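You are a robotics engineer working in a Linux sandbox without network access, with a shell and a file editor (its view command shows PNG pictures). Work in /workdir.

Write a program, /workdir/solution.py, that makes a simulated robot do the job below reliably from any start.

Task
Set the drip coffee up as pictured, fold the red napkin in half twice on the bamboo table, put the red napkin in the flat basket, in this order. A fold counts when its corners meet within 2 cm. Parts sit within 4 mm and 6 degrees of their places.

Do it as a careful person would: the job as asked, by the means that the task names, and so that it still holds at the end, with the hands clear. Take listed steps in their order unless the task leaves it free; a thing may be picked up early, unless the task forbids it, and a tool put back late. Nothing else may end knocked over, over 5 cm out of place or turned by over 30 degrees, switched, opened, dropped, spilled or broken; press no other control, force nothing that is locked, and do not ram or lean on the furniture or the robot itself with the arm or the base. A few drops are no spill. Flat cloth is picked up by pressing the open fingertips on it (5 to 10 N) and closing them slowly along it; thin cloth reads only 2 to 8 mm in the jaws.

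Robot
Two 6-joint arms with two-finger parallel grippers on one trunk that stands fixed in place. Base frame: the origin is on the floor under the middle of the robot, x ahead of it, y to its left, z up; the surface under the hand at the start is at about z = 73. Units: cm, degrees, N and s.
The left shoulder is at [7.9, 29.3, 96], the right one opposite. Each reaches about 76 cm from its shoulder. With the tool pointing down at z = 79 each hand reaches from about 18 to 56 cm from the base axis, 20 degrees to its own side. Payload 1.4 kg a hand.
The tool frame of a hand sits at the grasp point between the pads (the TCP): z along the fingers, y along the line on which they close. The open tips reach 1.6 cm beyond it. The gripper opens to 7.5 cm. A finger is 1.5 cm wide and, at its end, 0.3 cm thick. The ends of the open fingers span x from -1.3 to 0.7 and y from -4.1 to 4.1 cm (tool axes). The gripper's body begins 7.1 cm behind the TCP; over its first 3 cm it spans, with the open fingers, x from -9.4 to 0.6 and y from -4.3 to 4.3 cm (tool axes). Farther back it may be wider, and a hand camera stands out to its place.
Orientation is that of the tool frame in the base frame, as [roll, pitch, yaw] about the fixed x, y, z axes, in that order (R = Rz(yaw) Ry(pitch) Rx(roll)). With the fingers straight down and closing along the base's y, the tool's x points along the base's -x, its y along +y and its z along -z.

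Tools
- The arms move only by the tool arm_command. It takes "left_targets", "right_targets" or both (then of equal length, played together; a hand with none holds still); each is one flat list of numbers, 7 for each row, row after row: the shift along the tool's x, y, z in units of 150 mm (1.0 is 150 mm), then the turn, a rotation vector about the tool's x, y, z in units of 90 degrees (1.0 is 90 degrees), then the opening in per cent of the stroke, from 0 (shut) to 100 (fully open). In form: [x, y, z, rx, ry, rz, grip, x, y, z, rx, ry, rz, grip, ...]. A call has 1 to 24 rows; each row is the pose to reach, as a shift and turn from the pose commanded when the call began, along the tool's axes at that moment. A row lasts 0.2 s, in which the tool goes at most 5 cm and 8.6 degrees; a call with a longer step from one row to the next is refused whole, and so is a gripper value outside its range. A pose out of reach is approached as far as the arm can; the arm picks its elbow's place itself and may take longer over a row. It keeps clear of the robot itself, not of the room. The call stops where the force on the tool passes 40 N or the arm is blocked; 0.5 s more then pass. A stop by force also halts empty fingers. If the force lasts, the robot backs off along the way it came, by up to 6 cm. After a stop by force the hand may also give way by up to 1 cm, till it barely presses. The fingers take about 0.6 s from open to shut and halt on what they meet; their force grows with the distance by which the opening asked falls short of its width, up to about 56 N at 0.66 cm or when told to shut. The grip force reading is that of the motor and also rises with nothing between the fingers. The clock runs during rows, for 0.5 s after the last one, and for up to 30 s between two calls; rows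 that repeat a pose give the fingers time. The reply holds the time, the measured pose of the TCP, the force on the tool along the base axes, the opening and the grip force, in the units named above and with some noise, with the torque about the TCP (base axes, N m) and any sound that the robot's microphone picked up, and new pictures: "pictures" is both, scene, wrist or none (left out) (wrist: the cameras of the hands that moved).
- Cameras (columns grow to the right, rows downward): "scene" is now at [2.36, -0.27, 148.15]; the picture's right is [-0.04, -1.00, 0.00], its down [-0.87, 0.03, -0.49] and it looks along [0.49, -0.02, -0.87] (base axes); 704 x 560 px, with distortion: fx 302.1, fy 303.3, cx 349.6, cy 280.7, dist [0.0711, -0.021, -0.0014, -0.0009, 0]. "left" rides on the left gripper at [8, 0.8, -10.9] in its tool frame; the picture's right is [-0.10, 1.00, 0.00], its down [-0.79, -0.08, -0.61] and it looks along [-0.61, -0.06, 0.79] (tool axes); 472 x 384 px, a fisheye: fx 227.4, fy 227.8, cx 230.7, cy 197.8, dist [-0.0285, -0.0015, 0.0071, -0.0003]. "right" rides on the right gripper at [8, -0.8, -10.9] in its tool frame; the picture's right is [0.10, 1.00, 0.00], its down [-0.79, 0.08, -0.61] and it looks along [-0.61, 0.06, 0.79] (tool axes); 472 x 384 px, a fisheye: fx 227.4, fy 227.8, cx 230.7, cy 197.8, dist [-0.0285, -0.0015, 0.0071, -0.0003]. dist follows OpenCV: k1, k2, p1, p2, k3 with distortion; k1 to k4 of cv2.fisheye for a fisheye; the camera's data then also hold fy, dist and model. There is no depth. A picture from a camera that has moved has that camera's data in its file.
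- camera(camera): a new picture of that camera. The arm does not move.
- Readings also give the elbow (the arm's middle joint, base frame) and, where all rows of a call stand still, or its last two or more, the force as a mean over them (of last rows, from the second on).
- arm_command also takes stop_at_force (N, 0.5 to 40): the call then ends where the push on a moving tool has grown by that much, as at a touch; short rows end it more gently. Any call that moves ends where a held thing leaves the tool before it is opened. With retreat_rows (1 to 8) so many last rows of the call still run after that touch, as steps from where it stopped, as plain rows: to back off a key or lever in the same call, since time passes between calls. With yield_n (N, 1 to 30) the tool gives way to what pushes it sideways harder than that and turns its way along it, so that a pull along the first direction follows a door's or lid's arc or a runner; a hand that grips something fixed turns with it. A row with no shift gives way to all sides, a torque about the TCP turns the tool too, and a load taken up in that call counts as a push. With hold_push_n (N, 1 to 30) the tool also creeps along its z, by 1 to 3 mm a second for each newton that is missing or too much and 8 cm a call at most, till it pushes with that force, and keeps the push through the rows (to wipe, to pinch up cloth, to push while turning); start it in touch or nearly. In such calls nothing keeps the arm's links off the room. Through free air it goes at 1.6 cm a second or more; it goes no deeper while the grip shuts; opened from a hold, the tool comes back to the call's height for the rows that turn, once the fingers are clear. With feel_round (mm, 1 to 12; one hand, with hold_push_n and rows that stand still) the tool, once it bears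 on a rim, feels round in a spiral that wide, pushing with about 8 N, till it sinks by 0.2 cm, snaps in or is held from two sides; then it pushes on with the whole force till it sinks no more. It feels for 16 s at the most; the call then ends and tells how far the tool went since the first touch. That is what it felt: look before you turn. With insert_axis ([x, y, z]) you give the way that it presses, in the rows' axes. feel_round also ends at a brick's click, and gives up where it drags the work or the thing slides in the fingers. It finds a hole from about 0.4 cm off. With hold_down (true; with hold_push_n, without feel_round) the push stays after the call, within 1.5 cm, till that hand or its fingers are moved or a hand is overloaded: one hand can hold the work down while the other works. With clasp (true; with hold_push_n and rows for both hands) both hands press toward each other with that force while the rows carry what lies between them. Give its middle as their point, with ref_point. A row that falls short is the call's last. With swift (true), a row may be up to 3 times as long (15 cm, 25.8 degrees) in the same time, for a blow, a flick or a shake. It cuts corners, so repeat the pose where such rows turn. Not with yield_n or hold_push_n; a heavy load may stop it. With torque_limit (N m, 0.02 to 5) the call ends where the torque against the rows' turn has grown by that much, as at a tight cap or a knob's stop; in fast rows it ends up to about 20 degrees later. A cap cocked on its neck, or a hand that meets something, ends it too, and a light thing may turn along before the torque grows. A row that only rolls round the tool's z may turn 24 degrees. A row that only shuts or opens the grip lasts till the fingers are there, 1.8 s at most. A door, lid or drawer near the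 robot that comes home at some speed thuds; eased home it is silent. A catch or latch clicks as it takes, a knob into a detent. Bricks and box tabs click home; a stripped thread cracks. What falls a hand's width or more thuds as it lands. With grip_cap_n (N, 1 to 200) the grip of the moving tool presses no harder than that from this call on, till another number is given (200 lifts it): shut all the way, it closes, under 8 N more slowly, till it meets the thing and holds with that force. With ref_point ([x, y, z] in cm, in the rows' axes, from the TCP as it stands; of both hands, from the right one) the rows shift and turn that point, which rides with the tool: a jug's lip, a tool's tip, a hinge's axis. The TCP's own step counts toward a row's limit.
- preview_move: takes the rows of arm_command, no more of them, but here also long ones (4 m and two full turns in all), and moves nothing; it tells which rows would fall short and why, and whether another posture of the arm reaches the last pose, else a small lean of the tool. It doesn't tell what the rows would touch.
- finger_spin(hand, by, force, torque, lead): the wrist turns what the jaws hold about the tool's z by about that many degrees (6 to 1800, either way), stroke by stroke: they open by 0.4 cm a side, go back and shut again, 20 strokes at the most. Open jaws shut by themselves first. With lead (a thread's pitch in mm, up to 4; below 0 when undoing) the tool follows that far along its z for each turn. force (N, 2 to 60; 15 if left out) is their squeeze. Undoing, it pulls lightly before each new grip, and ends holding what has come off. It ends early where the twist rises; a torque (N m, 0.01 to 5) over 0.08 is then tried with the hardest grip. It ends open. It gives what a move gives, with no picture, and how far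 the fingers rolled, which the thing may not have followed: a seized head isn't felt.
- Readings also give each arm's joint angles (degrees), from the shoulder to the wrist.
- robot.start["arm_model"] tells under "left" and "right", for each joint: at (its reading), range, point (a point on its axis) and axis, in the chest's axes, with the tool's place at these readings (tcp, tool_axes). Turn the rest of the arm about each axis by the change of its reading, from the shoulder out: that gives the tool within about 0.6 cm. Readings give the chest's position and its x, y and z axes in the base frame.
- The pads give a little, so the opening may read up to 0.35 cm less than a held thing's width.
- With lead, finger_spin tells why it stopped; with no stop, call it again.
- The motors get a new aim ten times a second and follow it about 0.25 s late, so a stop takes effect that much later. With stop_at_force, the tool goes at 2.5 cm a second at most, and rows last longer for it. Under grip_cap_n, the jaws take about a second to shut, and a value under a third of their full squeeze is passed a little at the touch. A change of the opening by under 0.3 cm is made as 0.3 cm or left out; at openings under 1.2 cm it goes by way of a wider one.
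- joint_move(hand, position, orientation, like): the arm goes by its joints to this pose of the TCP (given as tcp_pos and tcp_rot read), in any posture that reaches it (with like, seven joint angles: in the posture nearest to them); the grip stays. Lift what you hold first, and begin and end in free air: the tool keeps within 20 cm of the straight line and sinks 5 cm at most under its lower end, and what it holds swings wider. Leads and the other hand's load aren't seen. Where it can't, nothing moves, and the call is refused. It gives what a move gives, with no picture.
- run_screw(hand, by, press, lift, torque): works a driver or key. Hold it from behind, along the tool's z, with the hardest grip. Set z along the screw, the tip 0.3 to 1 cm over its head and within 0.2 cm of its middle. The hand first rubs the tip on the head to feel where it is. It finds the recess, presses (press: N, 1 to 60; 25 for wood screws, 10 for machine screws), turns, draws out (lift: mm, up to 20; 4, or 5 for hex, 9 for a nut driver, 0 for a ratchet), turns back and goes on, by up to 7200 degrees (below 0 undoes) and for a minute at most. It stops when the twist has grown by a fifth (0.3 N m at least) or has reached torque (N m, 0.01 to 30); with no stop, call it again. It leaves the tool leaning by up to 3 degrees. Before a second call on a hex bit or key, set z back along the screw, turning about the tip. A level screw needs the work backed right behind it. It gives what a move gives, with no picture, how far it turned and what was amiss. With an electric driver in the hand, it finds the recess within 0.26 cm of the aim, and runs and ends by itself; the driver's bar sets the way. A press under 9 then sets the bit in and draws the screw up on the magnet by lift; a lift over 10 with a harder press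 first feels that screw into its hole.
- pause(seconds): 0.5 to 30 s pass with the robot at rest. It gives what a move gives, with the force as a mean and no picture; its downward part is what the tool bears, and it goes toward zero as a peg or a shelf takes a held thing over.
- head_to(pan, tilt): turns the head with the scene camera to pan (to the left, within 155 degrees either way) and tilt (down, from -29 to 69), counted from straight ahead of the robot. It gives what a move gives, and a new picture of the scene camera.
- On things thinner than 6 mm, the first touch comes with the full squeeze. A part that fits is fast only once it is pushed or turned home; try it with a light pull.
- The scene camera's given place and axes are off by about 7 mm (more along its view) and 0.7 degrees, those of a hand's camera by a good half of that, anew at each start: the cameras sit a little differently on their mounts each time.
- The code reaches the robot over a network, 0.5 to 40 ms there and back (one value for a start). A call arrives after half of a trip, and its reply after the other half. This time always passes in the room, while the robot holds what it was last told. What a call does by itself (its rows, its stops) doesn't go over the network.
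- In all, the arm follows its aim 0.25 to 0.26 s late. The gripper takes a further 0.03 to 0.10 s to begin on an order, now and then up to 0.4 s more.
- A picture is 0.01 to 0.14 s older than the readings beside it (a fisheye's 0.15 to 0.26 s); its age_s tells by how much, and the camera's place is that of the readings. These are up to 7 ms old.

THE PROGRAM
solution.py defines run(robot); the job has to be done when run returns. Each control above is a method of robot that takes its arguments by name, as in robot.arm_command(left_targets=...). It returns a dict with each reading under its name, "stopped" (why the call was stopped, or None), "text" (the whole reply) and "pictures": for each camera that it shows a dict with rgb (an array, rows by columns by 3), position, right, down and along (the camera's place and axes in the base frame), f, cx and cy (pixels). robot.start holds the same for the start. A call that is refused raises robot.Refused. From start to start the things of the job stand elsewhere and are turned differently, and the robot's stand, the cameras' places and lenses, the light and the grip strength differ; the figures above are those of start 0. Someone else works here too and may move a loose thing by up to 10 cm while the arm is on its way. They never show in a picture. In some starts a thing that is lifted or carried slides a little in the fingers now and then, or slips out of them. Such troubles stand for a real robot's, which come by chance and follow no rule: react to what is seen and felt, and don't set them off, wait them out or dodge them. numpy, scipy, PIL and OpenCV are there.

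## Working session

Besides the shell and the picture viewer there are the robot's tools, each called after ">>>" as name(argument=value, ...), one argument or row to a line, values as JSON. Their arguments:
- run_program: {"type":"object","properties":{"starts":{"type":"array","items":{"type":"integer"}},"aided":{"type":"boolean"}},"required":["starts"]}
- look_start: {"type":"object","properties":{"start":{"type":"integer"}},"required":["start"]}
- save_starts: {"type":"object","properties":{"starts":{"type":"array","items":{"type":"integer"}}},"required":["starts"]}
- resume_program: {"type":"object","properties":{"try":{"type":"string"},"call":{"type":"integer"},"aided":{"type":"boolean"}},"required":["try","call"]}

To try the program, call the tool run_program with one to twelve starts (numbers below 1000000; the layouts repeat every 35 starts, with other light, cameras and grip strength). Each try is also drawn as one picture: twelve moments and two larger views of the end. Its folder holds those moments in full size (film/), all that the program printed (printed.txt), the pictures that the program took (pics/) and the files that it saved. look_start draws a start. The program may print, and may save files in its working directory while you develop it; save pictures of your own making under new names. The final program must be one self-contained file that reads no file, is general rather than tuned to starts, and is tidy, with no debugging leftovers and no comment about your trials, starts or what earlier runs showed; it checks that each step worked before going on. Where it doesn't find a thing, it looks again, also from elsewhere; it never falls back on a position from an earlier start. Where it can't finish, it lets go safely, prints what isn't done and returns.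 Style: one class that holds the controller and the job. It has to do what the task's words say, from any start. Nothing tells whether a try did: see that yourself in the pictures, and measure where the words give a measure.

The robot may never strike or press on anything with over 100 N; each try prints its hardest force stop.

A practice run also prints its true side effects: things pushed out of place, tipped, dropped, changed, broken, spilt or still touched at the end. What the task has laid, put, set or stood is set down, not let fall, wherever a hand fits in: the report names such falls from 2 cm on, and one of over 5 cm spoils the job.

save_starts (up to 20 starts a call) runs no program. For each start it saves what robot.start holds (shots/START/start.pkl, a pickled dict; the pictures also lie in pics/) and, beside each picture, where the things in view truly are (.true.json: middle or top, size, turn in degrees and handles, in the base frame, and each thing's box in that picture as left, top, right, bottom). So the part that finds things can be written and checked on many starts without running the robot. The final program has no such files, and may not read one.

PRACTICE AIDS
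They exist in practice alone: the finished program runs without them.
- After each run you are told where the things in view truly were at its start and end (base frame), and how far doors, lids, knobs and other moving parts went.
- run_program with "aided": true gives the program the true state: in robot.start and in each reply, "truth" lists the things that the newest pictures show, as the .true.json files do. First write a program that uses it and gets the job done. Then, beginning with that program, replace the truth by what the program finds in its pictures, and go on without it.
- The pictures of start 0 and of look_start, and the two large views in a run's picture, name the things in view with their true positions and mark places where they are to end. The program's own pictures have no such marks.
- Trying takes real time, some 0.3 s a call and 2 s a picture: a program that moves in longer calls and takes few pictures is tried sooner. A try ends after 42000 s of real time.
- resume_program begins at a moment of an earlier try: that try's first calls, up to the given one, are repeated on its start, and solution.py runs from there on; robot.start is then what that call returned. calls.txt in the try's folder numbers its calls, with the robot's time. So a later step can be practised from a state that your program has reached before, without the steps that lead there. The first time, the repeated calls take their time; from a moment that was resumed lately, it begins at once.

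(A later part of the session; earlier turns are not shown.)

```bash
cd /workdir; cat src/70_napkin.py
```

```text
    # ------------------------------------------------------------ the napkin

    def find_napkin(self, yaw=0):
        """Looks the table over and finds the napkin; returns its length along yaw and its width."""
        self.survey()
        picture, eye = self.pictures['scene'], self.eye('scene')
        spots = cloth_spots(picture, eye)
        if len(spots) * PITCH ** 2 < 100:
            raise RuntimeError('not found: napkin')
        self.corners, frame = cloth_corners(spots, yaw)
        self.cloth, self.edge = spots[::7], self.edge or table_edge(picture, eye, frame[1, 3])
        return np.ptp(carry(invert(frame), spots)[:, :2], axis=0)

    def fit_open_napkin(self):
        for quarter in range(4):
            yaw = heading(self.corners[2:].sum(0) - self.corners[:2].sum(0)) + 90 * quarter
            self.put('napkin', flat_frame(self.cloth.mean(0), yaw), [0.5, 0.5, 0.02, 0.1, 0.1, 2])
            if self.see('scene', 'napkin'):
                self.corners = np.roll(carry(self.pose('napkin'), CORNERS), quarter, 0)
                return
        del self.anchor['napkin']

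    def spot_corner(self, hand, frame, side, within):
        """The shift that puts a frame on a corner in a hand's last picture, or None. The cloth lies toward x and side."""
        picture, eye = self.pictures[hand], self.eye(hand)
        spots = carry(invert(frame), cloth_spots(picture, eye))[:, :2] * [1, side]
        spots = spots[(abs(spots - 1.5) < within + 2).all(1)]
        if len(spots) < 40:
            return None
        corner = spots[np.argmin(spots.sum(1))]
        for axis in (0, 1):
            along = spots[abs(spots[:, 1 - axis] - corner[1 - axis] - 1.3) < 0.7]
            corner[axis] = np.quantile(along[:, axis], 0.02) if len(along) else corner[axis]
        found = frame @ shift(corner[0], side * corner[1])
        around = carry(invert(eye) @ found, [[x, side * y, 0] for x, y in itertools.product((-0.9, 0, 1), repeat=2)])
        if abs(corner).max() < within and sample(picture['clear'], project(picture, around)).min() > 0.9:
            return (found - frame)[:3, 3]
        return None

    def track(self, frames, doubts, side):
        """Corrects the hands' frames on two corners; a corner not yet seen moves with the other."""
        steps = {hand: self.spot_corner(hand, frames[hand], side * SIDE[hand], doubt) for hand, doubt in doubts.items()}
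        for (hand, step), other in zip(steps.items(), reversed(steps.values())):
            if step is not None:
                frames[hand], doubts[hand] = shift(*step) @ frames[hand], max(doubts[hand] / 2, 1.5)
            elif other is not None and doubts[hand] > 3:
                frames[hand] = shift(*other) @ frames[hand]
            else:
                doubts[hand] = min(1.5 * doubts[hand], 6)

    def lead(self, *aims, level=(), upright=10, **options):
        """Moves the hands' fingertips through spots, each hand tilted as its reach and the other hand ask."""
        ways = {hand: [] for hand in aims[0]}
        for aim in aims:
            tools, tilts = ease(aim, self.poses(), self.tilts, level, self.tools(), 0, upright)
            self.tilts.update(tilts)
            for hand, way in ways.items():
                way.append(self.reading_for(hand, tools[hand]))
        if not self.glide(ways, **options):
            for hand in ways:
                self.settle(hand)
            self.glide({hand: way[-1:] for hand, way in ways.items()}, **options)
            if self.reading['stopped'] or max(norm((tools[hand] - self.tool(hand))[:3, 3]) for hand in ways) > 3:
                raise RuntimeError('the arms did not get to where they were sent')
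        return tools

    def press(self, ways, gap, share, force):
        """Presses open fingers down and rolls each hand until both bear, the one toward its way the more by a share."""
        rolls, steps = dict.fromkeys(ways, 0.0), dict.fromkeys(ways, 1.2)
        for tries in range(V['levels']):
            rows = {}
            for hand, roll in rolls.items():
                tips = shift(*carry(self.aim[hand], TIPS)) @ turn(2, heading(ways[hand]))
                rows[hand] = [(tips @ turn(1, roll) @ invert(tips) @ self.aim[hand], gap)] * (5 if tries else 10)
            self.play(rows, hold_push_n=force)
            for hand, before in rolls.items():
                miss = share - self.lever(hand, ways[hand]) / (gap / 2)
                steps[hand] *= 0.6 if miss * before < 0 else 1
                rolls[hand] = np.sign(miss) * steps[hand] * (abs(miss) > 0.5)
            self.levelled(ways, gap, rolls)
            if not any(rolls.values()):
                break
        for hand in (hand for hand, roll in rolls.items() if share and not roll):
            self.learn(lambda x: self.on_table(hand, ways[hand], x), hand)

    def on_table(self, hand, way, x):
        """The misfit of a pressed hand whose finger toward way stands on the cloth, and the other on the table."""
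        tool = self.tool(hand, x)
        roll = np.degrees(tool[2, 1]) * np.sign(tool[:3, 1] @ way)
        return np.array([(carry(tool, TIPS)[2] - TABLE - 0.05) / 0.25, (roll - 1.3) / 1.0])

    def lever(self, hand, way):
        """How far toward way from the middle of the fingertips the table bears on them."""
        push = np.array(self.reading[hand + '_force'])
        moment = 100 * np.array(self.reading[hand + '_moment']) - np.cross(self.tool(hand)[:3, :3] @ TIPS, push)
        return moment @ np.cross(way, [0, 0, 1]) / max(push[2], 3)

    def levelled(self, *args):
        pass

    def holds_cloth(self, hand):
        return self.gap[hand] == 0 and 0.07 < self.reading[hand + '_finger_gap'] < 1.0 and not self.load(hand)

    def pinch(self, frames, doubts, facings, gap, deep, layers, upright=10):
        """Gathers cloth between the fingers and lifts it a little. Returns where the inner fingers hold it.

        Each hand has a frame with x into the cloth, and a spot deep in that frame. Where that lies no deeper than
        the gap, the outer finger stands on the table and sweeps up the hem; else both stand on the cloth.
        """
        def aim(hand):
            return carry(frames[hand], [deep[hand][0] - gap / 2, deep[hand][1], 0]), heading(frames[hand][:2, 0]) + 90 * facings[hand]

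        def over(hand, z):
            (spot, yaw), (swing, lean, _) = aim(hand), self.tilts[hand]
            back = z * np.tan(np.radians(lean)) + 0.012 * lean
            return tips_pose(spot + carry(turn(2, yaw + swing), [-back, 0, z]), yaw + swing, lean, -(1 + 0.8 * layers) * hem * facings[hand])

        def tilt(guesses):
            self.tilts.update(ease({hand: aim(hand) for hand in frames}, self.poses(), guesses, frames, self.tools(), gap, upright)[1])

        height, hem = 0.5 * layers - 0.3, max(spot[0] for spot in deep.values()) < gap
        tilt(None)
        for hand in frames:
            self.travel(hand, over(hand, 9), gap=gap, look=True)
        for z in (height + 4, height + 1):
            self.track(frames, doubts, 1)
            tilt(self.tilts)
            self.glide({hand: [self.reading_for(hand, over(hand, z))] for hand in frames}, speed=2.0, look=True)
        self.anchor.pop('napkin', None)
        self.track(frames, doubts, 1)
        if max(doubts.values()) >= 6:
            raise RuntimeError("the napkin's corner is not where it was")
        for hand, _ in itertools.product(frames, range(2)):
            if norm((over(hand, height + 0.7) - self.tool(hand))[:2, 3]) > 0.2:
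                self.nudge(hand, over(hand, height + 0.7))
        held = {hand: deep[hand] + (carry(self.tool(hand), TIPS) - carry(over(hand, height + 0.7), TIPS)) @ frame[:3, :2]
                for hand, frame in frames.items()}
        self.press({hand: frame[:3, 0] for hand, frame in frames.items()}, gap, V['share'] * hem, V['force'])
        self.pressed(frames, held, deep, V['force'])
        for _ in range(4):
            gaps = {hand: self.reading[hand + '_finger_gap'] for hand in frames}
            shares = [*np.linspace(0, 1, int(max(gaps.values()) / 0.35) + 2)[1:], 1, 1]
            if self.play({hand: [gathering(self.aim[hand], frames[hand][:3, 0], gaps[hand], share, V['thick'] * (layers - 1), hem) for share in shares]
                          for hand in frames}, look=True, hold_push_n=V['force']):
                break
        self.rise(frames, 3)
        if not all(map(self.holds_cloth, frames)):
            raise RuntimeError('the fingers did not catch the napkin')
        return held

    def pressed(self, frames, held, deep, force):
        self.play({hand: [(self.aim[hand], self.gap[hand])] for hand in frames}, look=True, hold_push_n=force)

    def near_corners(self):
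        """A frame in the middle of the near side with x along the napkin, and like frames on that side's ends."""
        yaw = heading(self.corners[2:].sum(0) - self.corners[:2].sum(0))
        return flat_frame(self.corners[:2].mean(0), yaw), {hand: flat_frame(corner, yaw) for hand, corner in zip(SIDE, self.corners)}

    def align(self, tools):
        for (hand, goal), _ in itertools.product(tools.items(), range(2)):
            if abs(goal - self.tool(hand))[:3, 3].max() > 0.25:
                self.nudge(hand, goal)

    def slacken(self, frames):
        """Shifts the hands' frames toward each other, by more than the taut cloth holds the hands back."""
        way = turn(2, heading((frames['left'] - frames['right'])[:2, 3]))[:3, 0]
        pull = np.mean([side * way @ (self.read(hand) - self.aim[hand])[:3, 3] for hand, side in SIDE.items()])
        for hand, side in SIDE.items():
            frames[hand] = shift(*side * way * (pull + V['slack']) * (pull > 0.15)) @ frames[hand]

    def open_toward(self, hands, move, opening):
        """Opens the fingers while the hands make a small move."""
        shares = [*np.linspace(0, 1, int(4 + norm(move)) + 1)[1:], 1]
        if not self.play({hand: [(shift(*move * share) @ self.aim[hand], opening * share) for share in shares] for hand in hands}, look=True):
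            self.play({hand: [(self.aim[hand], opening)] * 3 for hand in hands}, look=True)

    def bear_down(self, hands):
        self.play({hand: [(self.aim[hand], 0)] * 10 for hand in hands}, look=True, hold_push_n=V['force2'])

    def stroke(self, hands, way, opening):
        """Presses shut fingers on the cloth and opens them: one stays, and the other strokes along way."""
        self.bear_down(hands)
        gaps = [*np.arange(0.4, opening, 0.4), opening, opening]
        self.play({hand: [(shift(*way * gap / 2) @ self.aim[hand], gap) for gap in gaps] for hand in hands},
                  look=True, hold_push_n=V['force2'])
        self.rise(hands, 4, opening)

    def rise(self, hands, height, gap=0):
        self.glide({hand: [shift(z=height) @ self.aim[hand]] for hand in hands}, gap=gap, speed=1.5, look=True)
        for hand in hands:
            self.settle(hand)

    def smooth(self, hand, corner, facing):
        """Strokes a curled hem flat toward a corner, a frame with x into the cloth."""
        spot, yaw = carry(corner, [V['behind'], SIDE[hand] * -V['inset4'], 0]), heading(corner[:2, 0]) - 90 * facing
        opening = V['behind'] + V['past']
        swing, lean, _ = ease({hand: (spot - corner[:3, 0] * opening / 2, yaw)}, self.poses(), None, [hand], self.tools(), opening, V['lean4'])[1][hand]
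        self.tilts[hand] = np.array([swing, lean, 0])
        poses = [tips_pose(spot + carry(turn(2, yaw + swing), [-z * np.tan(np.radians(lean)), 0, z]), yaw + swing, lean, -V['roll4'] * facing)
                 for z in (6, 2.2)]
        self.go(hand, poses[0], gap=0, speed=2.0)
        self.go(hand, poses[1], speed=1.5, look=True)
        self.align({hand: poses[1]})
        self.stroke([hand], -corner[:3, 0], opening)

    def first_fold(self):
        """Lifts the napkin by its near corners, lays its lower half down and the upper half back on it."""
        def aims(frame, x, z):
            return line_aims(frame, x, z, width, facings)

        def over(x, z):
            return {hand: (carry(frame, [V['hold1'][hand == 'right'] + x, held[hand][1] + V['bias1'][hand == 'right'], z]), heading(site[:2, 0]) + 90) for hand, frame in ends.items()}

        self.fit_open_napkin()
        facings, site = {'left': 1, 'right': 1}, strip_site(self.poses(), self.edge, self.corners[:, 1].max())
        start, frames = self.near_corners()
        lean = ease(line_aims(site, 4, 3, 27.5, facings), self.poses(), None, SIDE)[1]['left'][1]
        held = self.pinch(frames, dict.fromkeys(SIDE, 4), facings, V['gap1'],
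                          {hand: (V['deep1'], SIDE[hand] * inset) for hand, inset in zip(SIDE, V['inset1'])}, 1, np.clip(lean - 5, 10, V['up1']))
        width, hang = norm(self.corners[0] - self.corners[1]) + held['left'][1] - held['right'][1], SQUARE - 2.6
        self.lead(aims(start, 4, 6), aims(start, 7, 17), aims(start, 9, hang + 2), speed=2.0, look=True)
        self.lead(*(aims(blend(start @ shift(9), site @ shift(-2), share), 0, hang + 2) for share in (0.25, 0.5, 0.75, 1)), speed=2.0, look=True)
        self.lead(aims(site, 3.5, hang - 3), aims(site, 10, hang - 10), aims(site, 17, hang - 17), speed=1.5, look=True)
        ends = {hand: site @ shift(y=-SIDE[hand] * SQUARE / 2) for hand in SIDE}
        doubts = dict.fromkeys(SIDE, 6)
        for x, z in (*V['way1'], (0, V['low1'])):
            self.track(ends, doubts, 1)
            self.lead(over(x, z), level=SIDE if z < 5 else (), speed=1.5, look=True)
        self.slacken(ends)
        self.align(self.lead(over(0, V['low1']), level=SIDE, speed=1.0))
        self.open_toward(SIDE, -site[:3, 0] * V['fore1'], V['open1'])
        self.retire(over(-1.5, 8))

    def second_fold(self):
        """Lifts the strip's near end over to its far end, and smooths the pinched hem down."""
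        def over(x, z, hands=SIDE):
            return {hand: (carry(ends[hand], [held[hand][0] - x, -held[hand][1] + SIDE[hand] * V['out2'][hand == 'right'], z]),
                           heading(start[:2, 0]) + 90 * facings[hand]) for hand in hands}

        facings, held = {'left': -1, 'right': 1}, {}
        start, frames = self.near_corners()
        for hand, inset in zip(SIDE, V['inset2']):
            held |= self.pinch({hand: frames[hand]}, {hand: 5}, facings, V['gap2'], {hand: (V['deep2'], SIDE[hand] * inset)}, 2, V['up2'])
            if hand == 'left':
                spot = np.append(carry(self.tool(hand), TIPS)[:2], TABLE + V['wait2'])
                self.go(hand, tips_pose(spot, heading(start[:2, 0]) - 90, V['lean2']), speed=2.0)
        back = max(self.corners[2:, 0].mean() - max(V['far'], self.edge + 18), 0)
        ends = {hand: flat_frame(corner - back * start[:3, 0], heading(start[:2, 0]) + 180) for hand, corner in zip(SIDE, self.corners[:1:-1])}
        self.lead(over(-20.5, 6), over(-17.5, 10), over(-11, 11), speed=1.5, look=True)
        doubts = dict.fromkeys(SIDE, 7)
        for x, z in (*V['way2'], (V['over2'], V['low2'])):
            self.track(ends, doubts, -1)
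            self.lead(over(x, z), level=['left'], upright=V['up3'], speed=1.5, look=True)
        self.slacken(ends)
        for hands in V['order2']:
            self.align(self.lead(over(V['over2'], V['low2'], hands), level=['left'], upright=V['up3'], speed=1.5, look=len(hands) == 1))
            self.open_toward(hands, start[:3, 0] * V['fore2'], V['open2'])
            if 'right' in hands:
                self.retire(over(V['fore2'] - 1, V['low2'] + 5, ['right']))
        self.lead(over(V['fore2'] - 1, V['low2'] + 4.5, ['left']), upright=V['up3'], speed=2.0, look=True)
        for hand in V['smooth']:
            if hand == 'right':
                self.lead(over(-2, 8, [hand]))
            self.smooth(hand, ends[hand], facings[hand])
            self.retire(over(0, 7, [hand]))

    def fold(self):
        """Folds the napkin until its outline is that of four layers."""
        for _ in range(3):
            length, width = self.find_napkin()
            if max(length, width) < 21:
                return
            if length < 26 or 21 < width < 26:
                break
            (self.first_fold if width > 21 else self.second_fold)()
        raise RuntimeError('the napkin does not lie fit for folding')

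    def retire(self, aims):
        """Takes hands up off the cloth, and then toward their own sides."""
        self.lead(aims, speed=2.0, look=True)
        self.lead({hand: (spot + [0.55 * (32 - spot[0]), -11 * SIDE[hand], 9], 0.6 * yaw) for hand, (spot, yaw) in aims.items()})

    def share_in_basket(self):
        self.find_napkin(10)
        return np.mean(abs(carry(invert(self.pose('basket')), self.cloth)[:, :2]).max(1) < 11)

    def stow(self):
        if self.share_in_basket() < 0.1:
            self.slide_napkin()
            self.draw_into_basket()
        if self.share_in_basket() < 0.9:
            raise RuntimeError('the napkin does not lie in the basket')

    def spine_corner(self):
        """A frame on the folded napkin's far right corner, with x into the cloth and y along the spine."""
        return flat_frame(self.corners[2], heading(self.corners[1] - self.corners[2]) - 90)

    def gate(self):
        """Where the napkin's middle passes between the server and the table's edge."""
        server = self.pose('server')[:3, 3]
        return np.array([max(min(self.pose('basket')[0, 3], server[0] - 18), self.edge + 9), server[1] - 6, TABLE])

    def slide_napkin(self):
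        """Presses the left hand on the folded napkin's spine and draws it into the right hand's easy reach."""
        spot = carry(self.spine_corner(), [2.5, 7.5, 0])
        lack = norm(carry(self.spine_corner(), [4.5, V['inset3'], 0])[:2] - [6, -30]) - V['reach3']
        if lack < 4:
            return
        way = np.array([self.gate()[0] - spot[0], -lack, 0])
        swing, lean, _ = ease({'left': (spot + way, -40)}, self.poses(), None, ['left'], self.tools())[1]['left']
        self.travel('left', tips_pose(spot + carry(turn(2, swing - 40), [-2, 0, 9]), swing - 40, lean), gap=0)
        self.go('left', tips_pose(spot + carry(turn(2, swing - 40), [-0.05 * lean, 0, 2.5]), swing - 40, lean), speed=1.5)
        self.bear_down(['left'])
        self.glide({'left': [shift(*way) @ self.aim['left']]}, speed=0.8, hold_push_n=V['force2'])
        self.rise(['left'], 5)
        self.find_napkin(0)

    def draw_into_basket(self):
        """Draws the folded napkin by its spine over the table and the rim into the basket."""
        def aim(frame, z):
            return {'right': (carry(frame, [0, 0, z]), heading(frame[:2, 0]) - 90)}

        def in_basket(x):
            pose = self.pose('basket')
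            return flat_frame(pose[:3, 3], (heading(pose[:2, 0]) + 45) % 90 + 45) @ shift(x, V['inset3'] - 7.8)

        frames = {'right': self.spine_corner()}
        self.pinch(frames, {'right': 3}, {'right': -1}, V['gap3'], {'right': (V['deep3'], V['inset3'])}, 4)
        start, gate = carry(self.tool('right'), TIPS), flat_frame(self.gate() + [7.8 - V['inset3'], 0, 0], 90)
        self.lead(aim(flat_frame([gate[0, 3], max(start[1] - 8, gate[1, 3])], 85), V['z3']), aim(gate, V['z3']), speed=V['speed3'], look=True)
        if 'basket' in self.missed and not self.search('right'):
            raise RuntimeError('the basket has been moved')
        self.lead(aim(shift(0.45 * (gate - in_basket(0))[0, 3]) @ in_basket(12), V['z4']), speed=V['speed3'], look=True)
        self.lead(aim(in_basket(V['end3'] + 1), V['z4']), speed=V['speed3'], look=True)
        end = in_basket(V['end3'])
        self.lead(aim(end, V['low3']), level=['right'], speed=1.0, look=True)
        if V['iron']:
            self.stroke(['right'], end[:3, 0] * 0.5, V['gap3'] - 1)
        else:
            self.open_toward(['right'], np.zeros(3), 3.0)
        self.lead(aim(end, 9), speed=1.5, look=True)
```

```bash
cd /workdir; cat src/10_geom.py src/20_shapes.py src/40_plan.py src/45_cloth.py
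```

```text
"""Sets up the drip coffee, folds the red napkin twice and lays it in the flat basket.

The arms' readings are off by degrees, so one Kalman filter holds the errors of the arms and the
cameras together with the poses of the things. Each picture updates it by fitting the things' edges.
Units are cm and degrees; a pose is a 4 x 4 matrix.
"""
import contextlib
import itertools

import cv2
import numpy as np
from numpy.linalg import norm
from scipy.optimize import least_squares

TABLE = 73.0
SIDE = {'left': -1, 'right': 1}
JOINT_LOW = np.array([-148, -88, 14, -88, 2, -118])
JOINT_HIGH = np.array([173, 118, 175, 88, 178, 118])
STROKE = 7.5
TIP = 1.6


# ---------------------------------------------------------------- poses and the arm's kinematics

def turn(axis, angle):
    c, s = np.cos(np.radians(angle)), np.sin(np.radians(angle))
    i, j = (axis + 1) % 3, (axis + 2) % 3
    pose = np.eye(4)
    pose[i, i], pose[i, j], pose[j, i], pose[j, j] = c, -s, s, c
    return pose


def shift(x=0.0, y=0.0, z=0.0):
    pose = np.eye(4)
    pose[:3, 3] = x, y, z
    return pose


def invert(pose):
    back = np.eye(4)
    back[:3, :3] = pose[:3, :3].T
    back[:3, 3] = -pose[:3, 3] @ pose[:3, :3]
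    return back


def carry(pose, points):
    return np.asarray(points) @ pose[:3, :3].T + pose[:3, 3]


def twist(vector):
    """The pose for a shift and a rotation vector."""
    pose = shift(*vector[:3])
    pose[:3, :3] = cv2.Rodrigues(np.radians(np.asarray(vector[3:], float)))[0]
    return pose


def untwist(pose):
    axis = np.array([pose[2, 1] - pose[1, 2], pose[0, 2] - pose[2, 0], pose[1, 0] - pose[0, 1]]) / 2
    sine = max(norm(axis), 1e-12)
    angle = np.degrees(np.arctan2(sine, (np.trace(pose) - 2) / 2))
    return np.concatenate([pose[:3, 3], axis * angle / sine])


def blend(start, end, share):
    return start @ twist(untwist(invert(start) @ end) * share)


def heading(vector):
    return np.degrees(np.arctan2(vector[1], vector[0]))


def tool_pose(point, yaw, lean=0.0):
    """Fingers down, then leaning so that they point toward the heading yaw."""
    return shift(*point) @ turn(2, yaw) @ turn(1, 180 - lean)


FLANGE_TO_TOOL = shift(16.63, 0, -4.4) @ turn(1, 90)


def links(hand, q):
    """The poses of the arm's six joints and of the tool."""
    s = SIDE[hand]
    steps = [shift(6, -30 * s, 96) @ turn(2, s * q[0]), shift(2) @ turn(1, q[1]),
             shift(z=26.4) @ turn(1, q[2] - 90), shift(24.5, 0, 6) @ turn(1, q[3]),
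             shift(7.4) @ turn(2, s * (90 - q[4])), turn(0, s * q[5]), FLANGE_TO_TOOL]
    return list(itertools.accumulate(steps, np.matmul))


def joints(hand, pose):
    """The joint angles for a tool pose; out of reach, the elbow is straight."""
    s = SIDE[hand]
    wrist = shift(-6, 30 * s, -96) @ pose @ invert(FLANGE_TO_TOOL)
    swing = heading(wrist[:2, 3])
    wrist = turn(2, -swing) @ wrist
    yaw, pitch = np.degrees(np.arcsin(np.clip(wrist[1, 0], -1, 1))), heading([wrist[0, 0], -wrist[2, 0]])
    roll = heading((turn(2, -yaw) @ turn(1, -pitch) @ wrist)[1:3, 1])
    out, _, up = wrist[:3, 3] - [2, 0, 0] - 7.4 * turn(1, pitch)[:3, 0]
    upper, fore = 26.4, np.hypot(24.5, 6)
    bend = np.arccos(np.clip((out ** 2 + up ** 2 - upper ** 2 - fore ** 2) / (2 * upper * fore), -1, 1))
    shoulder = heading([up, out]) - heading([upper + fore * np.cos(bend), fore * np.sin(bend)])
    elbow = np.degrees(bend) + heading([24.5, 6])
    return np.array([s * swing, shoulder, elbow, pitch - shoulder - elbow + 90, 90 - s * yaw, s * roll])


# The robot keeps balls of these radii round its wrist, gripper, fingers and camera clear of itself.
GUARD = np.array([6.5, 8.5, 8.8, 7, 4.4])
# An arm's shape as balls: the link that each rides on, its place there and its radius.
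ARM_BALLS = np.array([[1, 0, 0, 22, 6.5], [2, 2, 0, 5, 7.5], [2, 11, 0, 6, 5.5], [2, 19, 0, 6, 5.3], [3, 1, 0, 0.5, 5.2],
                      [4, 0, 0, 6, 4.3], [4, 0, 0, 0, 4], [6, -4.4, 0, -15, 3.8], [6, -2, 0, -1.5, 2.2],
                      *([6, x, y, -7.5, 2.8] for x in (-2, -7) for y in (-3.5, 0, 3.5)),
                      [6, 9, 0, -12.4, 2.4], [6, 4, 0, -13, 1.5]])


def room_between(poses):
    """How far the two arms keep apart."""
    on, places, radii = ARM_BALLS[:, 0].astype(int), ARM_BALLS[:, 1:4], ARM_BALLS[:, 4]
    chains = (np.array(links(hand, joints(hand, poses[hand])))[on, :3] for hand in SIDE)
    left, right = (np.einsum('nij,nj->ni', chain[..., :3], places) + chain[..., 3] for chain in chains)
    return (norm(left[:, None] - right, axis=2) - radii[:, None] - radii).min()


def body_room(hand, q):
    """How far the wrist and the hand keep from the robot's own cross beam and shoulder post."""
    chain = links(hand, q)
    points = np.vstack([chain[3][:3, 3], chain[4][:3, 3], carry(chain[6], [[-4.4, 0, -9], [-2, 0, -3], [7, 0, -11]])])
    beam = norm(np.maximum(abs(points - [0, 0, 83.2]) - [15, 42.5, 0.45], 0), axis=1)
    post = np.hypot(norm(points[:, :2] - [6, -30 * SIDE[hand]], axis=1) - 4, np.maximum(abs(points[:, 2] - 92) - 7, 0))
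    return (np.minimum(beam, post) - GUARD).min()


def leeway(hand, pose):
    """Degrees to the nearest joint limit; the last of the elbow's stretch and the robot's body count as limits."""
    q = joints(hand, pose)
    return min((q - JOINT_LOW).min(), (JOINT_HIGH - q).min(), (q[2] - 26) / 2, 2 * body_room(hand, q) - 2)


def joint_loads(hand, q):
    """The torques (N m) of the arm's own weight."""
    chain = links(hand, q)
    spots = [link[:3, 3] for link in chain]
    masses = [(1, 1.5, (spots[1] + spots[2]) / 2), (2, 1.0, (spots[2] + spots[3]) / 2),
              (3, 0.5, (spots[3] + spots[4]) / 2), (5, 0.9, carry(chain[6], [-3, 0, -9]))]
    s = SIDE[hand]
    loads = []
    for i, (axis, sign) in enumerate([(2, s), (1, 1), (1, 1), (1, 1), (2, -s), (0, s)]):
        lever = sum(kg * (middle - spots[i]) for link, kg, middle in masses if link >= i)
        loads.append(sign * chain[i][:3, axis] @ np.cross(lever, [0, 0, -0.0981]))
    return np.array(loads)


def derive(function, x, used, step=0.01):
    """A function's value and its Jacobian, which is worked out in the used columns only."""
    value = function(x)
    slope = np.zeros((len(value), len(x)))
    for i in used:
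        moved = x.copy()
        moved[i] += step
        slope[:, i] = (function(moved) - value) / step
    return value, slope


# ---------------------------------------------------------------- what the things look like

# How an edge shows: its kind, the weights of brightness, blueness and redness, and its half width.
STEP, RIDGE, CONTRAST, LEANING = range(4)
DARK = (STEP, 1.0, 0, 0, 0.06)
STEEL = (LEANING, 0.5, -1.6, 0.6, 0.08)
GLASS = (STEP, 0, -2.5, 2.5, 0.1)
GLASS_RIM = (RIDGE, 0.3, 1.5, -1.5, 0.25)
GREEN = (LEANING, 0.5, -0.5, 3.0, 0.14)
GREEN_RIM = (RIDGE, 0.3, 0, -2.5, 0.28)
WHITE_RIM = (RIDGE, 0.8, 0.4, 0, 0.25)
SKYLINE = (CONTRAST, 0.8, 0.5, 0.5, 0.08)
GROOVE = (RIDGE, -2.5, 0, 0, 0.3)
WICKER = (STEP, 1.3, 0, 0, 0.15)
ANY = (CONTRAST, 0.8, 1.0, 1.0, 0.08)
PINK = (STEP, 0, -1.5, -1.05, 0.15)
# The slopes of the line of sight between which an edge shows, where they aren't the usual ones.
SLOPES = {GREEN_RIM: (0.2, 1), SKYLINE: (-0.05, 0.2)}

# The rings on the server, as x, y and inner radius in its own frame.
SEATS = {'tumbler': (-3.69, 0.0, 2.55), 'pot': (4.81, 3.6, 2.0), 'tea': (4.81, -3.6, 1.63)}
BOARD, RING_TOP, RING_WALL = 1.2, 1.9, 0.44

# Level edges: look, the half that shows (1 near, -1 far, 0 both), radius, height, and, where they
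# aren't zero, the middle and half the straight lengths. Each thing's origin is under its middle.
RINGS = {
    'server': [(DARK, 1, 2.03, 0.0, 0, 0, 6.43, 4.69), (DARK, -1, 2.05, 1.03, 0, 0, 6.4, 4.73)]
    + [(GROOVE, 1, r + RING_WALL, 1.44, x, y) for x, y, r in SEATS.values()]
    + [(GROOVE, -1, r, 1.54, x, y) for x, y, r in SEATS.values()],
    'basket': [(WICKER, 1, 1.7, 0.16, 0, 0, 8.23, 8.23), (WICKER, -1, 1.45, 2.15, 0, 0, 8.3, 8.3)],
    'phin': [(DARK, 0, 2.44, 6.05), (STEEL, 0, 3.68, 0.81)],
    'tea': [(WHITE_RIM, 0, 2.24, 4.13), (ANY, 1, 1.64, 0.05)],
    'pot': [(GREEN_RIM, 0, 1.94, 4.48), (SKYLINE, -1, 2.0, 4.6), (GREEN, 1, 1.8, -0.05)],
    'lid': [(STEEL, 0, 2.9, 0.73), (DARK, -1, 0.74, 2.91), (DARK, 1, 0.74, 1.65)],
    'press': [(STEEL, 0, 2.29, 0.27)],
    'tumbler': [(GLASS_RIM, 0, 2.64, 7.7), (GLASS, 0, 2.17, 0.73), (GLASS, 1, 2.46, 0.07)],
}
# Side walls: look, then radius and height at the bottom and at the top.
WALLS = {
    'phin': [(ANY, 2.72, 1.4, 2.72, 5.2)],
    'tea': [(ANY, 2.08, 2.2, 2.32, 3.7)],
    'pot': [(GREEN, 1.89, 0.5, 2.02, 4.0)],
    'lid': [(DARK, 0.74, 1.7, 0.74, 2.9)],
    'press': [(ANY, 0.61, 2.8, 0.61, 3.9)],
    'tumbler': [(GLASS, 2.52, 1.0, 2.78, 7.3)],
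}
# The open napkin's corners, counter-clockwise from the near left, and how far the hem after each bows out.
CORNERS = np.array([[-15.44, 15.12, 0.15], [-14.91, -15.12, 0.15], [15.45, -15.12, 0.15], [14.9, 15.12, 0.15]])
BOWS = [[-0.39, -0.83, -1.17, -1.25, -1.12, -1.0, -0.96, -1.0, -0.94, -0.69, -0.31],
        [-0.11, -0.21, -0.12, 0.11, 0.39, 0.61, 0.63, 0.46, 0.2, 0.1, 0.02],
        [-0.03, -0.07, -0.04, 0.2, 0.57, 0.75, 0.7, 0.42, 0.15, 0.06, 0.06],
        [-0.36, -0.68, -0.84, -0.82, -0.64, -0.54, -0.47, -0.5, -0.55, -0.44, -0.24]]
# Rings of known colour: radius, height, brightness, and blueness and redness beyond the table's.
COLOURS = {
    'server': [(2.0, 1.0, 0.4, -0.05, 0.15), (5.5, 1.0, 0.4, -0.03, 0.13)],
    'basket': [(3.0, 0.4, 0.72, -0.05, 0.02), (6.0, 0.4, 0.72, -0.05, 0.02)],
    'phin': [(0.7, 6.0, 0.19, 0.29, -0.06), (1.6, 6.0, 0.19, 0.29, -0.06)],
    'tea': [(0.9, 3.3, 0.73, -0.3, -0.03), (1.4, 3.3, 0.73, -0.22, -0.03)],
    'pot': [(0.8, 3.8, 1.13, 0.23, -0.12), (1.94, 4.4, 0.92, 0.19, -0.14)],
    'lid': [(0.1, 2.5, 0.25, 0.34, -0.13), (2.1, 0.9, 0.7, 0.32, -0.12)],
    'press': [(0.1, 2.0, 0.68, 0.3, -0.11), (1.5, 0.3, 0.7, 0.33, -0.13)],
    'tumbler': [(1.2, 0.8, 0.87, 0.11, -0.07), (1.5, 3.5, 0.9, 0.11, -0.08)],
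}
# The room that each part takes, as cylinders: radius, bottom and top.
BODIES = {
    'tumbler': [(2.8, 0, 7.8)],
    'phin': [(2.7, 0, 6.1), (3.7, 0.5, 0.8)],
    'press': [(2.25, 0, 0.2), (0.25, 0, 2.7), (0.6, 2.7, 4.0)],
    'lid': [(2.9, 0, 0.7), (1.8, 0, 1.2), (0.7, 0, 3.1)],
    'pot': [(2.08, 0, 4.6)],
    'tea': [(1.55, 0, 1.5), (2.05, 1.5, 3.0), (2.33, 3.0, 4.2)],
}
HEIGHTS = {name: max(top for _, _, top in body) for name, body in BODIES.items()}
# A finger's outer edge on the camera's side and its inner edge on the far side, from the pad outward.
FINGER_BACK = np.array([[0.49, 0.33, 1.27], [0.5, 0.5, 0.37], [0.51, 0.64, -0.63], [0.52, 0.91, -1.63],
                        [0.54, 1.34, -2.63], [0.55, 1.74, -3.63], [0.56, 2.15, -4.63]])
FINGER_FACE = np.array([[-0.46, -0.02, 1.37], [-1.59, 0.02, 0.47], [-2.68, 0.08, -0.73], [-3.66, 0.14, -1.93],
                        [-4.7, 0.2, -3.13]])


# ---------------------------------------------------------------- room to move

# The coffee in the card's order: each part's support, its height on it, and how deep it dips in.
STACKING = {'tumbler': ('server', BOARD, 0.7), 'phin': ('tumbler', 7.25, 0.55), 'press': ('phin', 1.95, 4.15),
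            'lid': ('phin', 5.4, 0.7), 'pot': ('server', BOARD, 0.7), 'tea': ('server', BOARD, 0.7)}
# How each part is held: its width in the jaws and the height of the fingertips on it.
GRIPS = {'tumbler': (5.5, 5.2), 'phin': (5.4, 3.5), 'press': (1.2, 2.7), 'lid': (1.45, 1.8),
         'pot': (4.1, 2.3), 'tea': (4.6, 2.3)}
PAD = np.array([-0.35, 0, 0.9])
TIPS = np.array([0.2, 0, TIP])
GRIP_FORCE = 35
LEANS = range(10, 57, 4)
# Flat things as rounded boxes: corner radius, bottom, top and half the straight lengths.
SLABS = {'server': [(2.07, 0, RING_TOP, 6.4, 4.7)], 'basket': [(1.5, 0, 2.4, 8.5, 8.5)],
         'napkin': [(0.1, 0, 0.1, 15, 15)], 'card': [(0.1, 0, 31, 5, 28)], 'table': [(0.1, -30, 0, 200, 200)]}
CARD = shift(8.3) @ turn(1, 28) @ shift(5)  # it leans back, close behind the server
HAND_BALLS = np.array([[x, y, -8.6, 1.3] for x in (-0.6, -4.4, -8.2) for y in (-3.9, 0, 3.9)]
                      + [[-4.4, 0, z, 3.3] for z in (-12, -17, -22)]
                      + [[8.7, 0.8, -12.2, 2.3], [8.7, -0.8, -12.2, 2.3], [5, 0, -13, 1.3], [2, 0, -13, 1.3]])
FINGER_BALLS = np.array([[0.7 - r - share * (2 - 2 * r + 0.86 * (TIP - z)), r, z, r] for share in (0, 0.5, 1)
                         for z, r in ((1.4, 0.2), (0, 0.3), (-1.5, 0.45), (-3, 0.75), (-4.5, 1.1), (-6, 1.3))])


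def opening(width):
    return min(width + 2.2, STROKE)


def seat(name, poses):
    support, height, _ = STACKING[name]
    return poses[support] @ shift(*SEATS.get(name, (0, 0))[:2], height)


def supports(name):
    return {STACKING[name][0]} | supports(STACKING[name][0]) if name in STACKING else set()


def grip_pose(name, foot, yaw, lean):
    """The tool's pose for holding a part that stands upright at foot."""
    pose = tool_pose([0, 0, 0], yaw, lean)
    axis, lowest = carry(pose, PAD), carry(pose, [0.5, 0, TIP])
    return shift(*(foot - [axis[0], axis[1], lowest[2] - GRIPS[name][1]])) @ pose


def tips_pose(spot, yaw, lean, roll=0.0):
    """The tool's pose with its fingertips at a spot; a roll tilts it sideways."""
    return shift(*spot) @ turn(2, yaw) @ turn(0, roll) @ turn(1, 180 - lean) @ shift(*-TIPS)


def distance(balls, name, pose):
    """The least distance of balls (x, y, z, radius in the last axis) from a thing."""
    points = carry(invert(pose), balls[..., :3])
    least = np.inf
    for radius, bottom, top, *straight in BODIES.get(name) or SLABS[name]:
        out = norm(np.maximum(abs(points[..., :2]) - (straight or 0), 0), axis=-1) - radius
        up = np.maximum(points[..., 2] - top, bottom - points[..., 2])
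        gap = np.hypot(np.maximum(out, 0), np.maximum(up, 0)) + np.minimum(np.maximum(out, up), 0)
        least = min(least, (gap - balls[..., 3]).min())
    return least


def clearance(tools, gap, poses, spared=(), load=None):
    """The least distance of the hand from the things, over the given tool poses.

    load is a held part's name and pose in the tool. It and the fingers' ends may touch the spared things.
    """
    fingers = np.vstack([(FINGER_BALLS + [0, gap / 2, 0, 0]) * [1, side, 1, 1] for side in (1, -1)])
    ends, body = fingers[fingers[:, 2] > -2], np.vstack([fingers[fingers[:, 2] <= -2], HAND_BALLS])
    if load:
        rim = [[r * np.cos(a), r * np.sin(a), z] for r, bottom, top in BODIES[load[0]] for z in (bottom, top)
               for a in np.arange(10) * np.pi / 5]
        ends = np.vstack([ends, np.column_stack([carry(load[1], rim), np.zeros(len(rim))])])
    balls = np.vstack([body, ends])
    balls = np.array([np.column_stack([carry(tool, balls[:, :3]), balls[:, 3]]) for tool in tools])
    return min(distance(balls[:, :len(body)] if name in spared else balls, name, pose)
               for name, pose in poses.items() if not (load and name == load[0]))


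def outward(hand, point):
    """The level direction from a shoulder to a point."""
    way = np.array([point[0] - 6, point[1] + 30 * SIDE[hand], 0])
    return way / norm(way)


def best_yaw(hand, name, foot, lean, poses, spared, rise):
    """The merit and the yaw of the best way to come down on a part's place by rise."""
    options = [(-np.inf, 0.0)]
    for swing in range(-90, 91, 10):
        yaw = heading(outward(hand, foot)) + swing
        tools = [shift(z=z) @ grip_pose(name, foot, yaw, lean) for z in (0, rise / 2, rise)]
        slack = min(leeway(hand, tools[0]), leeway(hand, tools[2]))
        if slack > 2:
            room = clearance(tools, opening(GRIPS[name][0]), poses, spared)
            merit = min(room, 1.2) * 2 + min(room, 3) * 0.3 + min(slack, 10) / 8 - abs(swing) / 150
            options.append((merit - 10 * (room < 0.4), yaw))
    return max(options)


def plan_part(name, poses, foot, leans=LEANS):
    """The best merit, hand, lean, and yaws for taking a part and setting it at foot; the merit is over 0 if it can be done."""
    others = {other: pose for other, pose in poses.items() if other != name}
    plans = []
    for hand, lean in itertools.product(SIDE, leans):
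        down, yaw_down = best_yaw(hand, name, foot, lean, others, supports(name), STACKING[name][2] + 1)
        if down > -5:
            up, yaw_up = best_yaw(hand, name, poses[name][:3, 3], lean, others, supports(name), 4)
            plans.append((min(up, down) + 0.2 * max(up, down) - abs(lean) / 50, hand, lean, yaw_up, yaw_down))
    return max(plans, default=(-np.inf, None, 0, 0, 0))


def seating_merit(poses):
    """The merit of the hardest place to come down on, when the parts are set up in their order."""
    poses, merits = dict(poses), []
    for name in STACKING:
        del poses[name]
        merits.append(max(best_yaw(hand, name, seat(name, poses)[:3, 3], lean, poses, supports(name), 2)[0]
                          for hand, lean in itertools.product(SIDE, LEANS)))
        poses[name] = seat(name, poses)
    return min(merits)


def free_spots(poses, cloth, edge):
    """Spots on the table within easy reach that keep off the things and the cloth, the roomiest first."""
    spots = np.array(list(itertools.product(np.arange(max(edge + 5, 30), 53, 2), range(-40, 10, 2), [TABLE])))
    rooms = [min(norm(cloth - spot, axis=1).min(), distance(np.append(spot, 5), 'server', poses['server']),
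                 *(distance(np.append(spot, 0), name, pose) for name, pose in poses.items() if name in RINGS)) for spot in spots]
    return [spots[i] for i in np.argsort(rooms)[::-1] if rooms[i] > 4.5]


def plan_aside(name, poses, cloth, edge):
    """A free spot for a part, and the hand, lean and yaws for bringing it there."""
    others = {other: pose for other, pose in poses.items() if other != name}
    for foot in free_spots(others, cloth, edge)[:5]:
        merit, *plan = plan_part(name, poses, foot, range(-22, 57, 8))
        if merit > 0:
            return foot, *plan
    raise RuntimeError(f'there is no room to handle the {name}')


def ring_grip(way, poses):
    """The merit, hand, width and pose in the server's frame of the best grip round a ring for sliding it along way."""
    grips = [(-np.inf,)]
    for (x, y, radius), hand, lean, swing in itertools.product(SEATS.values(), SIDE, range(16, 53, 6), range(-80, 81, 10)):
        foot, width = carry(way[0], [x, y, BOARD + 0.1]), 2 * (radius + RING_WALL)
        grip = invert(way[0]) @ tips_pose(foot, heading(outward(hand, foot)) + swing, lean)
        slack = min(leeway(hand, pose @ grip) for pose in way[::2])
        if slack > 3:
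            room = clearance([pose @ grip for pose in way], opening(width), poses, ['server'])
            grips.append((min(room, 1.2) - 0.7 - 10 * (room < 0.7) + min(slack, 10) / 20 - lean / 200, hand, width, grip))
    return max(grips, key=lambda grip: grip[0])


def plan_slide(poses, cloth, wanted):
    """A short way for the empty server to where its seating merit is over wanted, and a grip for it; or None."""
    outline = np.array([[x, y, 1] for x in np.linspace(-6.4, 6.4, 7) for y in np.linspace(-4.7, 4.7, 4)])
    others, ways = {name: pose for name, pose in poses.items() if name not in ('server', 'table')}, []
    for x, y, angle in itertools.product(range(-8, 1), range(-6, 7, 3), range(-78, 79, 13)):
        way = [shift(x * share, y * share) @ poses['server'] @ turn(2, angle * share) for share in np.linspace(0, 1, 5)]
        balls = np.array([np.column_stack([carry(pose, outline), np.full(len(outline), 2.07)]) for pose in way])
        if all(distance(balls[1:], name, pose) > min(1.0, distance(balls[0], name, pose)) for name, pose in others.items()) \
                and distance(np.column_stack([cloth, np.ones(len(cloth))]), 'server', way[-1]) > 0:
            big, pot, tea = (norm(carry(way[-1], [*ring[:2], 0])[:2] - [6, -30]) for ring in SEATS.values())
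            effort = 0.4 * np.hypot(x, y) + abs(angle) / 15 + 3 * (np.hypot(x, y) > 4.5 or abs(angle) > 30)
            ways.append((max(2 * max(pot + 1, tea - 1) - big, 64) + effort, len(ways), way))
    for _, _, way in sorted(ways)[:6]:
        if seating_merit({**poses, 'server': way[-1]}) > wanted:
            merit, *grip = ring_grip(way, poses)
            if merit > 0:
                return way, *grip
    return None


def steps_between(start, end, stride, angle):
    change = untwist(invert(start) @ end)
    return int(np.ceil(max(norm(change[:3]) / stride, norm(change[3:]) / angle, 1e-6)))


def plan_route(hand, hands, goal, gap, poses, spared=(), load=None):
    """Waypoints that rise, cross and come down, as low as the things allow; and their clearance."""
    def raised(pose, height, back):
        low, out = pose[2, 3], outward(hand, pose[:3, 3])
        pose = shift(*-back * out) @ shift(z=max(height - low, 0)) @ pose
        for _ in range(20):
            q = joints(hand, pose)
            step = (float(body_room(hand, q) < 2.5) - (q[2] < 30)) * out - [0, 0, q[3] > 85 and pose[2, 3] > low + 1]
            if not step.any():
                break
            pose = shift(*step) @ pose
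        return pose

    def apart(tools):
        return min(room_between({**hands, hand: tool}) for tool in tools)

    start = hands[hand]
    wanted = min(2.5, clearance([start, goal], gap, poses, spared, load) - 0.1)
    lowest, routes = max(start[2, 3], goal[2, 3]), []
    for height, (back, aside) in itertools.product(np.arange(lowest, max(lowest + 5, 103), 2), ((0, 0), (5, 0), (10, 0), (0, 10))):
        way = [start, raised(start, height, 0), raised(shift(y=-aside * SIDE[hand]) @ goal, height, back), goal]
        if back or aside:
            way.insert(3, raised(goal, min(height, goal[2, 3] + 4), 0))
        tools = [blend(a, b, share) for a, b in zip(way, way[1:])
                 for share in np.linspace(0, 1, steps_between(a, b, 1.5, 6) + 1)[1:]]
        over = [tool for tool in tools if min(norm((tool - end)[:2, 3]) for end in (start, goal)) > 1.5]
        room = min(clearance(tools, gap, poses, spared, load) - wanted,
                   clearance(over, gap, poses, (), load) - min(wanted, 1.5) if over else 0)
        room += min(0, min(leeway(hand, tool) for tool in tools) - 0.5)
        room += min(0, apart(tools[::2]) - min(2.5, apart([start, goal]) - 0.2))
        routes.append((room, way[1:]))
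        if room >= 0:
            break
    room, way = max(routes, key=lambda route: route[0])
    return way, room + wanted


# ---------------------------------------------------------------- how the hands hold cloth

SQUARE = 30.3


def strains(hand, pose, gap, poses):
    """What speaks against a pose: joint limits, reach and nearby things."""
    farther = shift(*2.5 * outward(hand, pose[:3, 3])) @ pose
    short = norm((links(hand, joints(hand, farther))[-1] - farther)[:3, 3])
    room = clearance([pose], gap, poses, ('table', 'basket'))
    return np.array([max(6 - leeway(hand, pose), 0) / 2.2 + 2 * short, 1.7 * max(1.5 - room, 0)])


def ease(aims, poses, guesses=None, level=(), fixed=None, gap=0.0, upright=10):
    """For each hand's spot and yaw, the tool's pose with the least swing, lean and roll that reach it with ease.

    Also returns these tilts. The hands in level keep both fingertips equally high. fixed holds the pose of a hand that stays.
    """
    def unpack(values):
        tilts = {hand: tilt * [1, 1, hand not in level] for hand, tilt in zip(aims, values.reshape(-1, 3))}
        return {hand: tips_pose(spot, yaw + tilts[hand][0], *tilts[hand][1:]) for hand, (spot, yaw) in aims.items()}, tilts

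    def faults(values):
        tools, tilts = unpack(values)
        both = {**(fixed or {}), **tools}
        parts = [[1.7 * max(margin - room_between(both), 0) if len(both) > 1 else 0]]
        for hand, tilt in tilts.items():
            parts += [(tilt - [0, upright, 0]) / ([15, 10, 1] if hand in level else [30, 40, 30]), strains(hand, tools[hand], gap, poses)]
        return np.concatenate(parts)

    margin = 1.8 + 0.15 * max(np.ptp([spot for spot, _ in aims.values()], axis=0).max() - 14, 0)
    starts = [np.ravel([(guesses or {}).get(hand, (0, upright, 0)) for hand in aims]), np.tile([0, 30, 0], len(aims))]
    fits = [least_squares(faults, start + 0.1, x_scale=10, ftol=0.01, max_nfev=15) for start in starts]
    return unpack(min(fits, key=lambda fit: fit.cost).x)


def gathering(pose, way, opening, share, step, hem):
    """The pose and gap at a share of closing on cloth that lies toward way.

    At a hem, the inner finger nearly stays, and the hand rolls so that the outer one keeps a step lower, on the table.
    """
    gap = opening * (1 - share)
    pivot = shift(*carry(pose, TIPS) + way * gap / 2) @ turn(2, heading(way))
    roll = np.degrees(step / max(opening + 0.3, 1.5) - step / max(gap + 0.3, 1.5))
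    return shift(*way * opening * share * V['follow'] * hem) @ pivot @ turn(1, roll * hem) @ invert(pivot) @ pose, gap


def flat_frame(point, yaw):
    return shift(*point[:2], TABLE) @ turn(2, yaw)


def line_aims(frame, x, z, width, facings):
    """Each hand's spot and yaw for holding the ends of a line, x ahead of its frame and z over it."""
    return {hand: (carry(frame, [x, -SIDE[hand] * width / 2, z]), heading(frame[:2, 0]) + 90 * facing)
            for hand, facing in facings.items()}


def strip_site(poses, edge, limit):
    """Where the first fold's open side is laid, no farther left than limit: a frame with x toward the fold.

    The strip points at the robot, keeps off the other things, and lets the hands finish both folds within easy reach.
    """
    area = np.array([[x, y, 0, 2.5] for x in np.linspace(0, 19, 5) for y in np.linspace(-15, 15, 7)])
    sites = []
    for slant, y in itertools.product(range(10, 31, 4), range(-10, 36)):
        site = flat_frame([0, y], slant - 90)
        site = shift(max(edge + V['margin'], 26) - carry(site, area[:, :3])[:, 0].min()) @ site
        balls = np.column_stack([carry(site, area[:, :3]), area[:, 3]])
        room = min(distance(balls, name, pose) for name, pose in poses.items() if name in RINGS)
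        reaches = [norm(carry(site, spot)[:2] - [6, -30 * SIDE[hand]])
                   for hand, spot in (('left', [4.5, 14, 0]), ('right', [28, 0, 0]), ('right', [3.5, -14, 0]))]
        sites.append((np.sum(np.maximum(np.subtract(reaches, [56, 48, 50]), 0) ** 2) / 10 + slant / 10 + abs(y - 10) / 50
                      + 10 * max(-room, 0) + 5 * max(balls[:, 1].max() - limit, 0), len(sites), site))
    return min(sites)[2]
```

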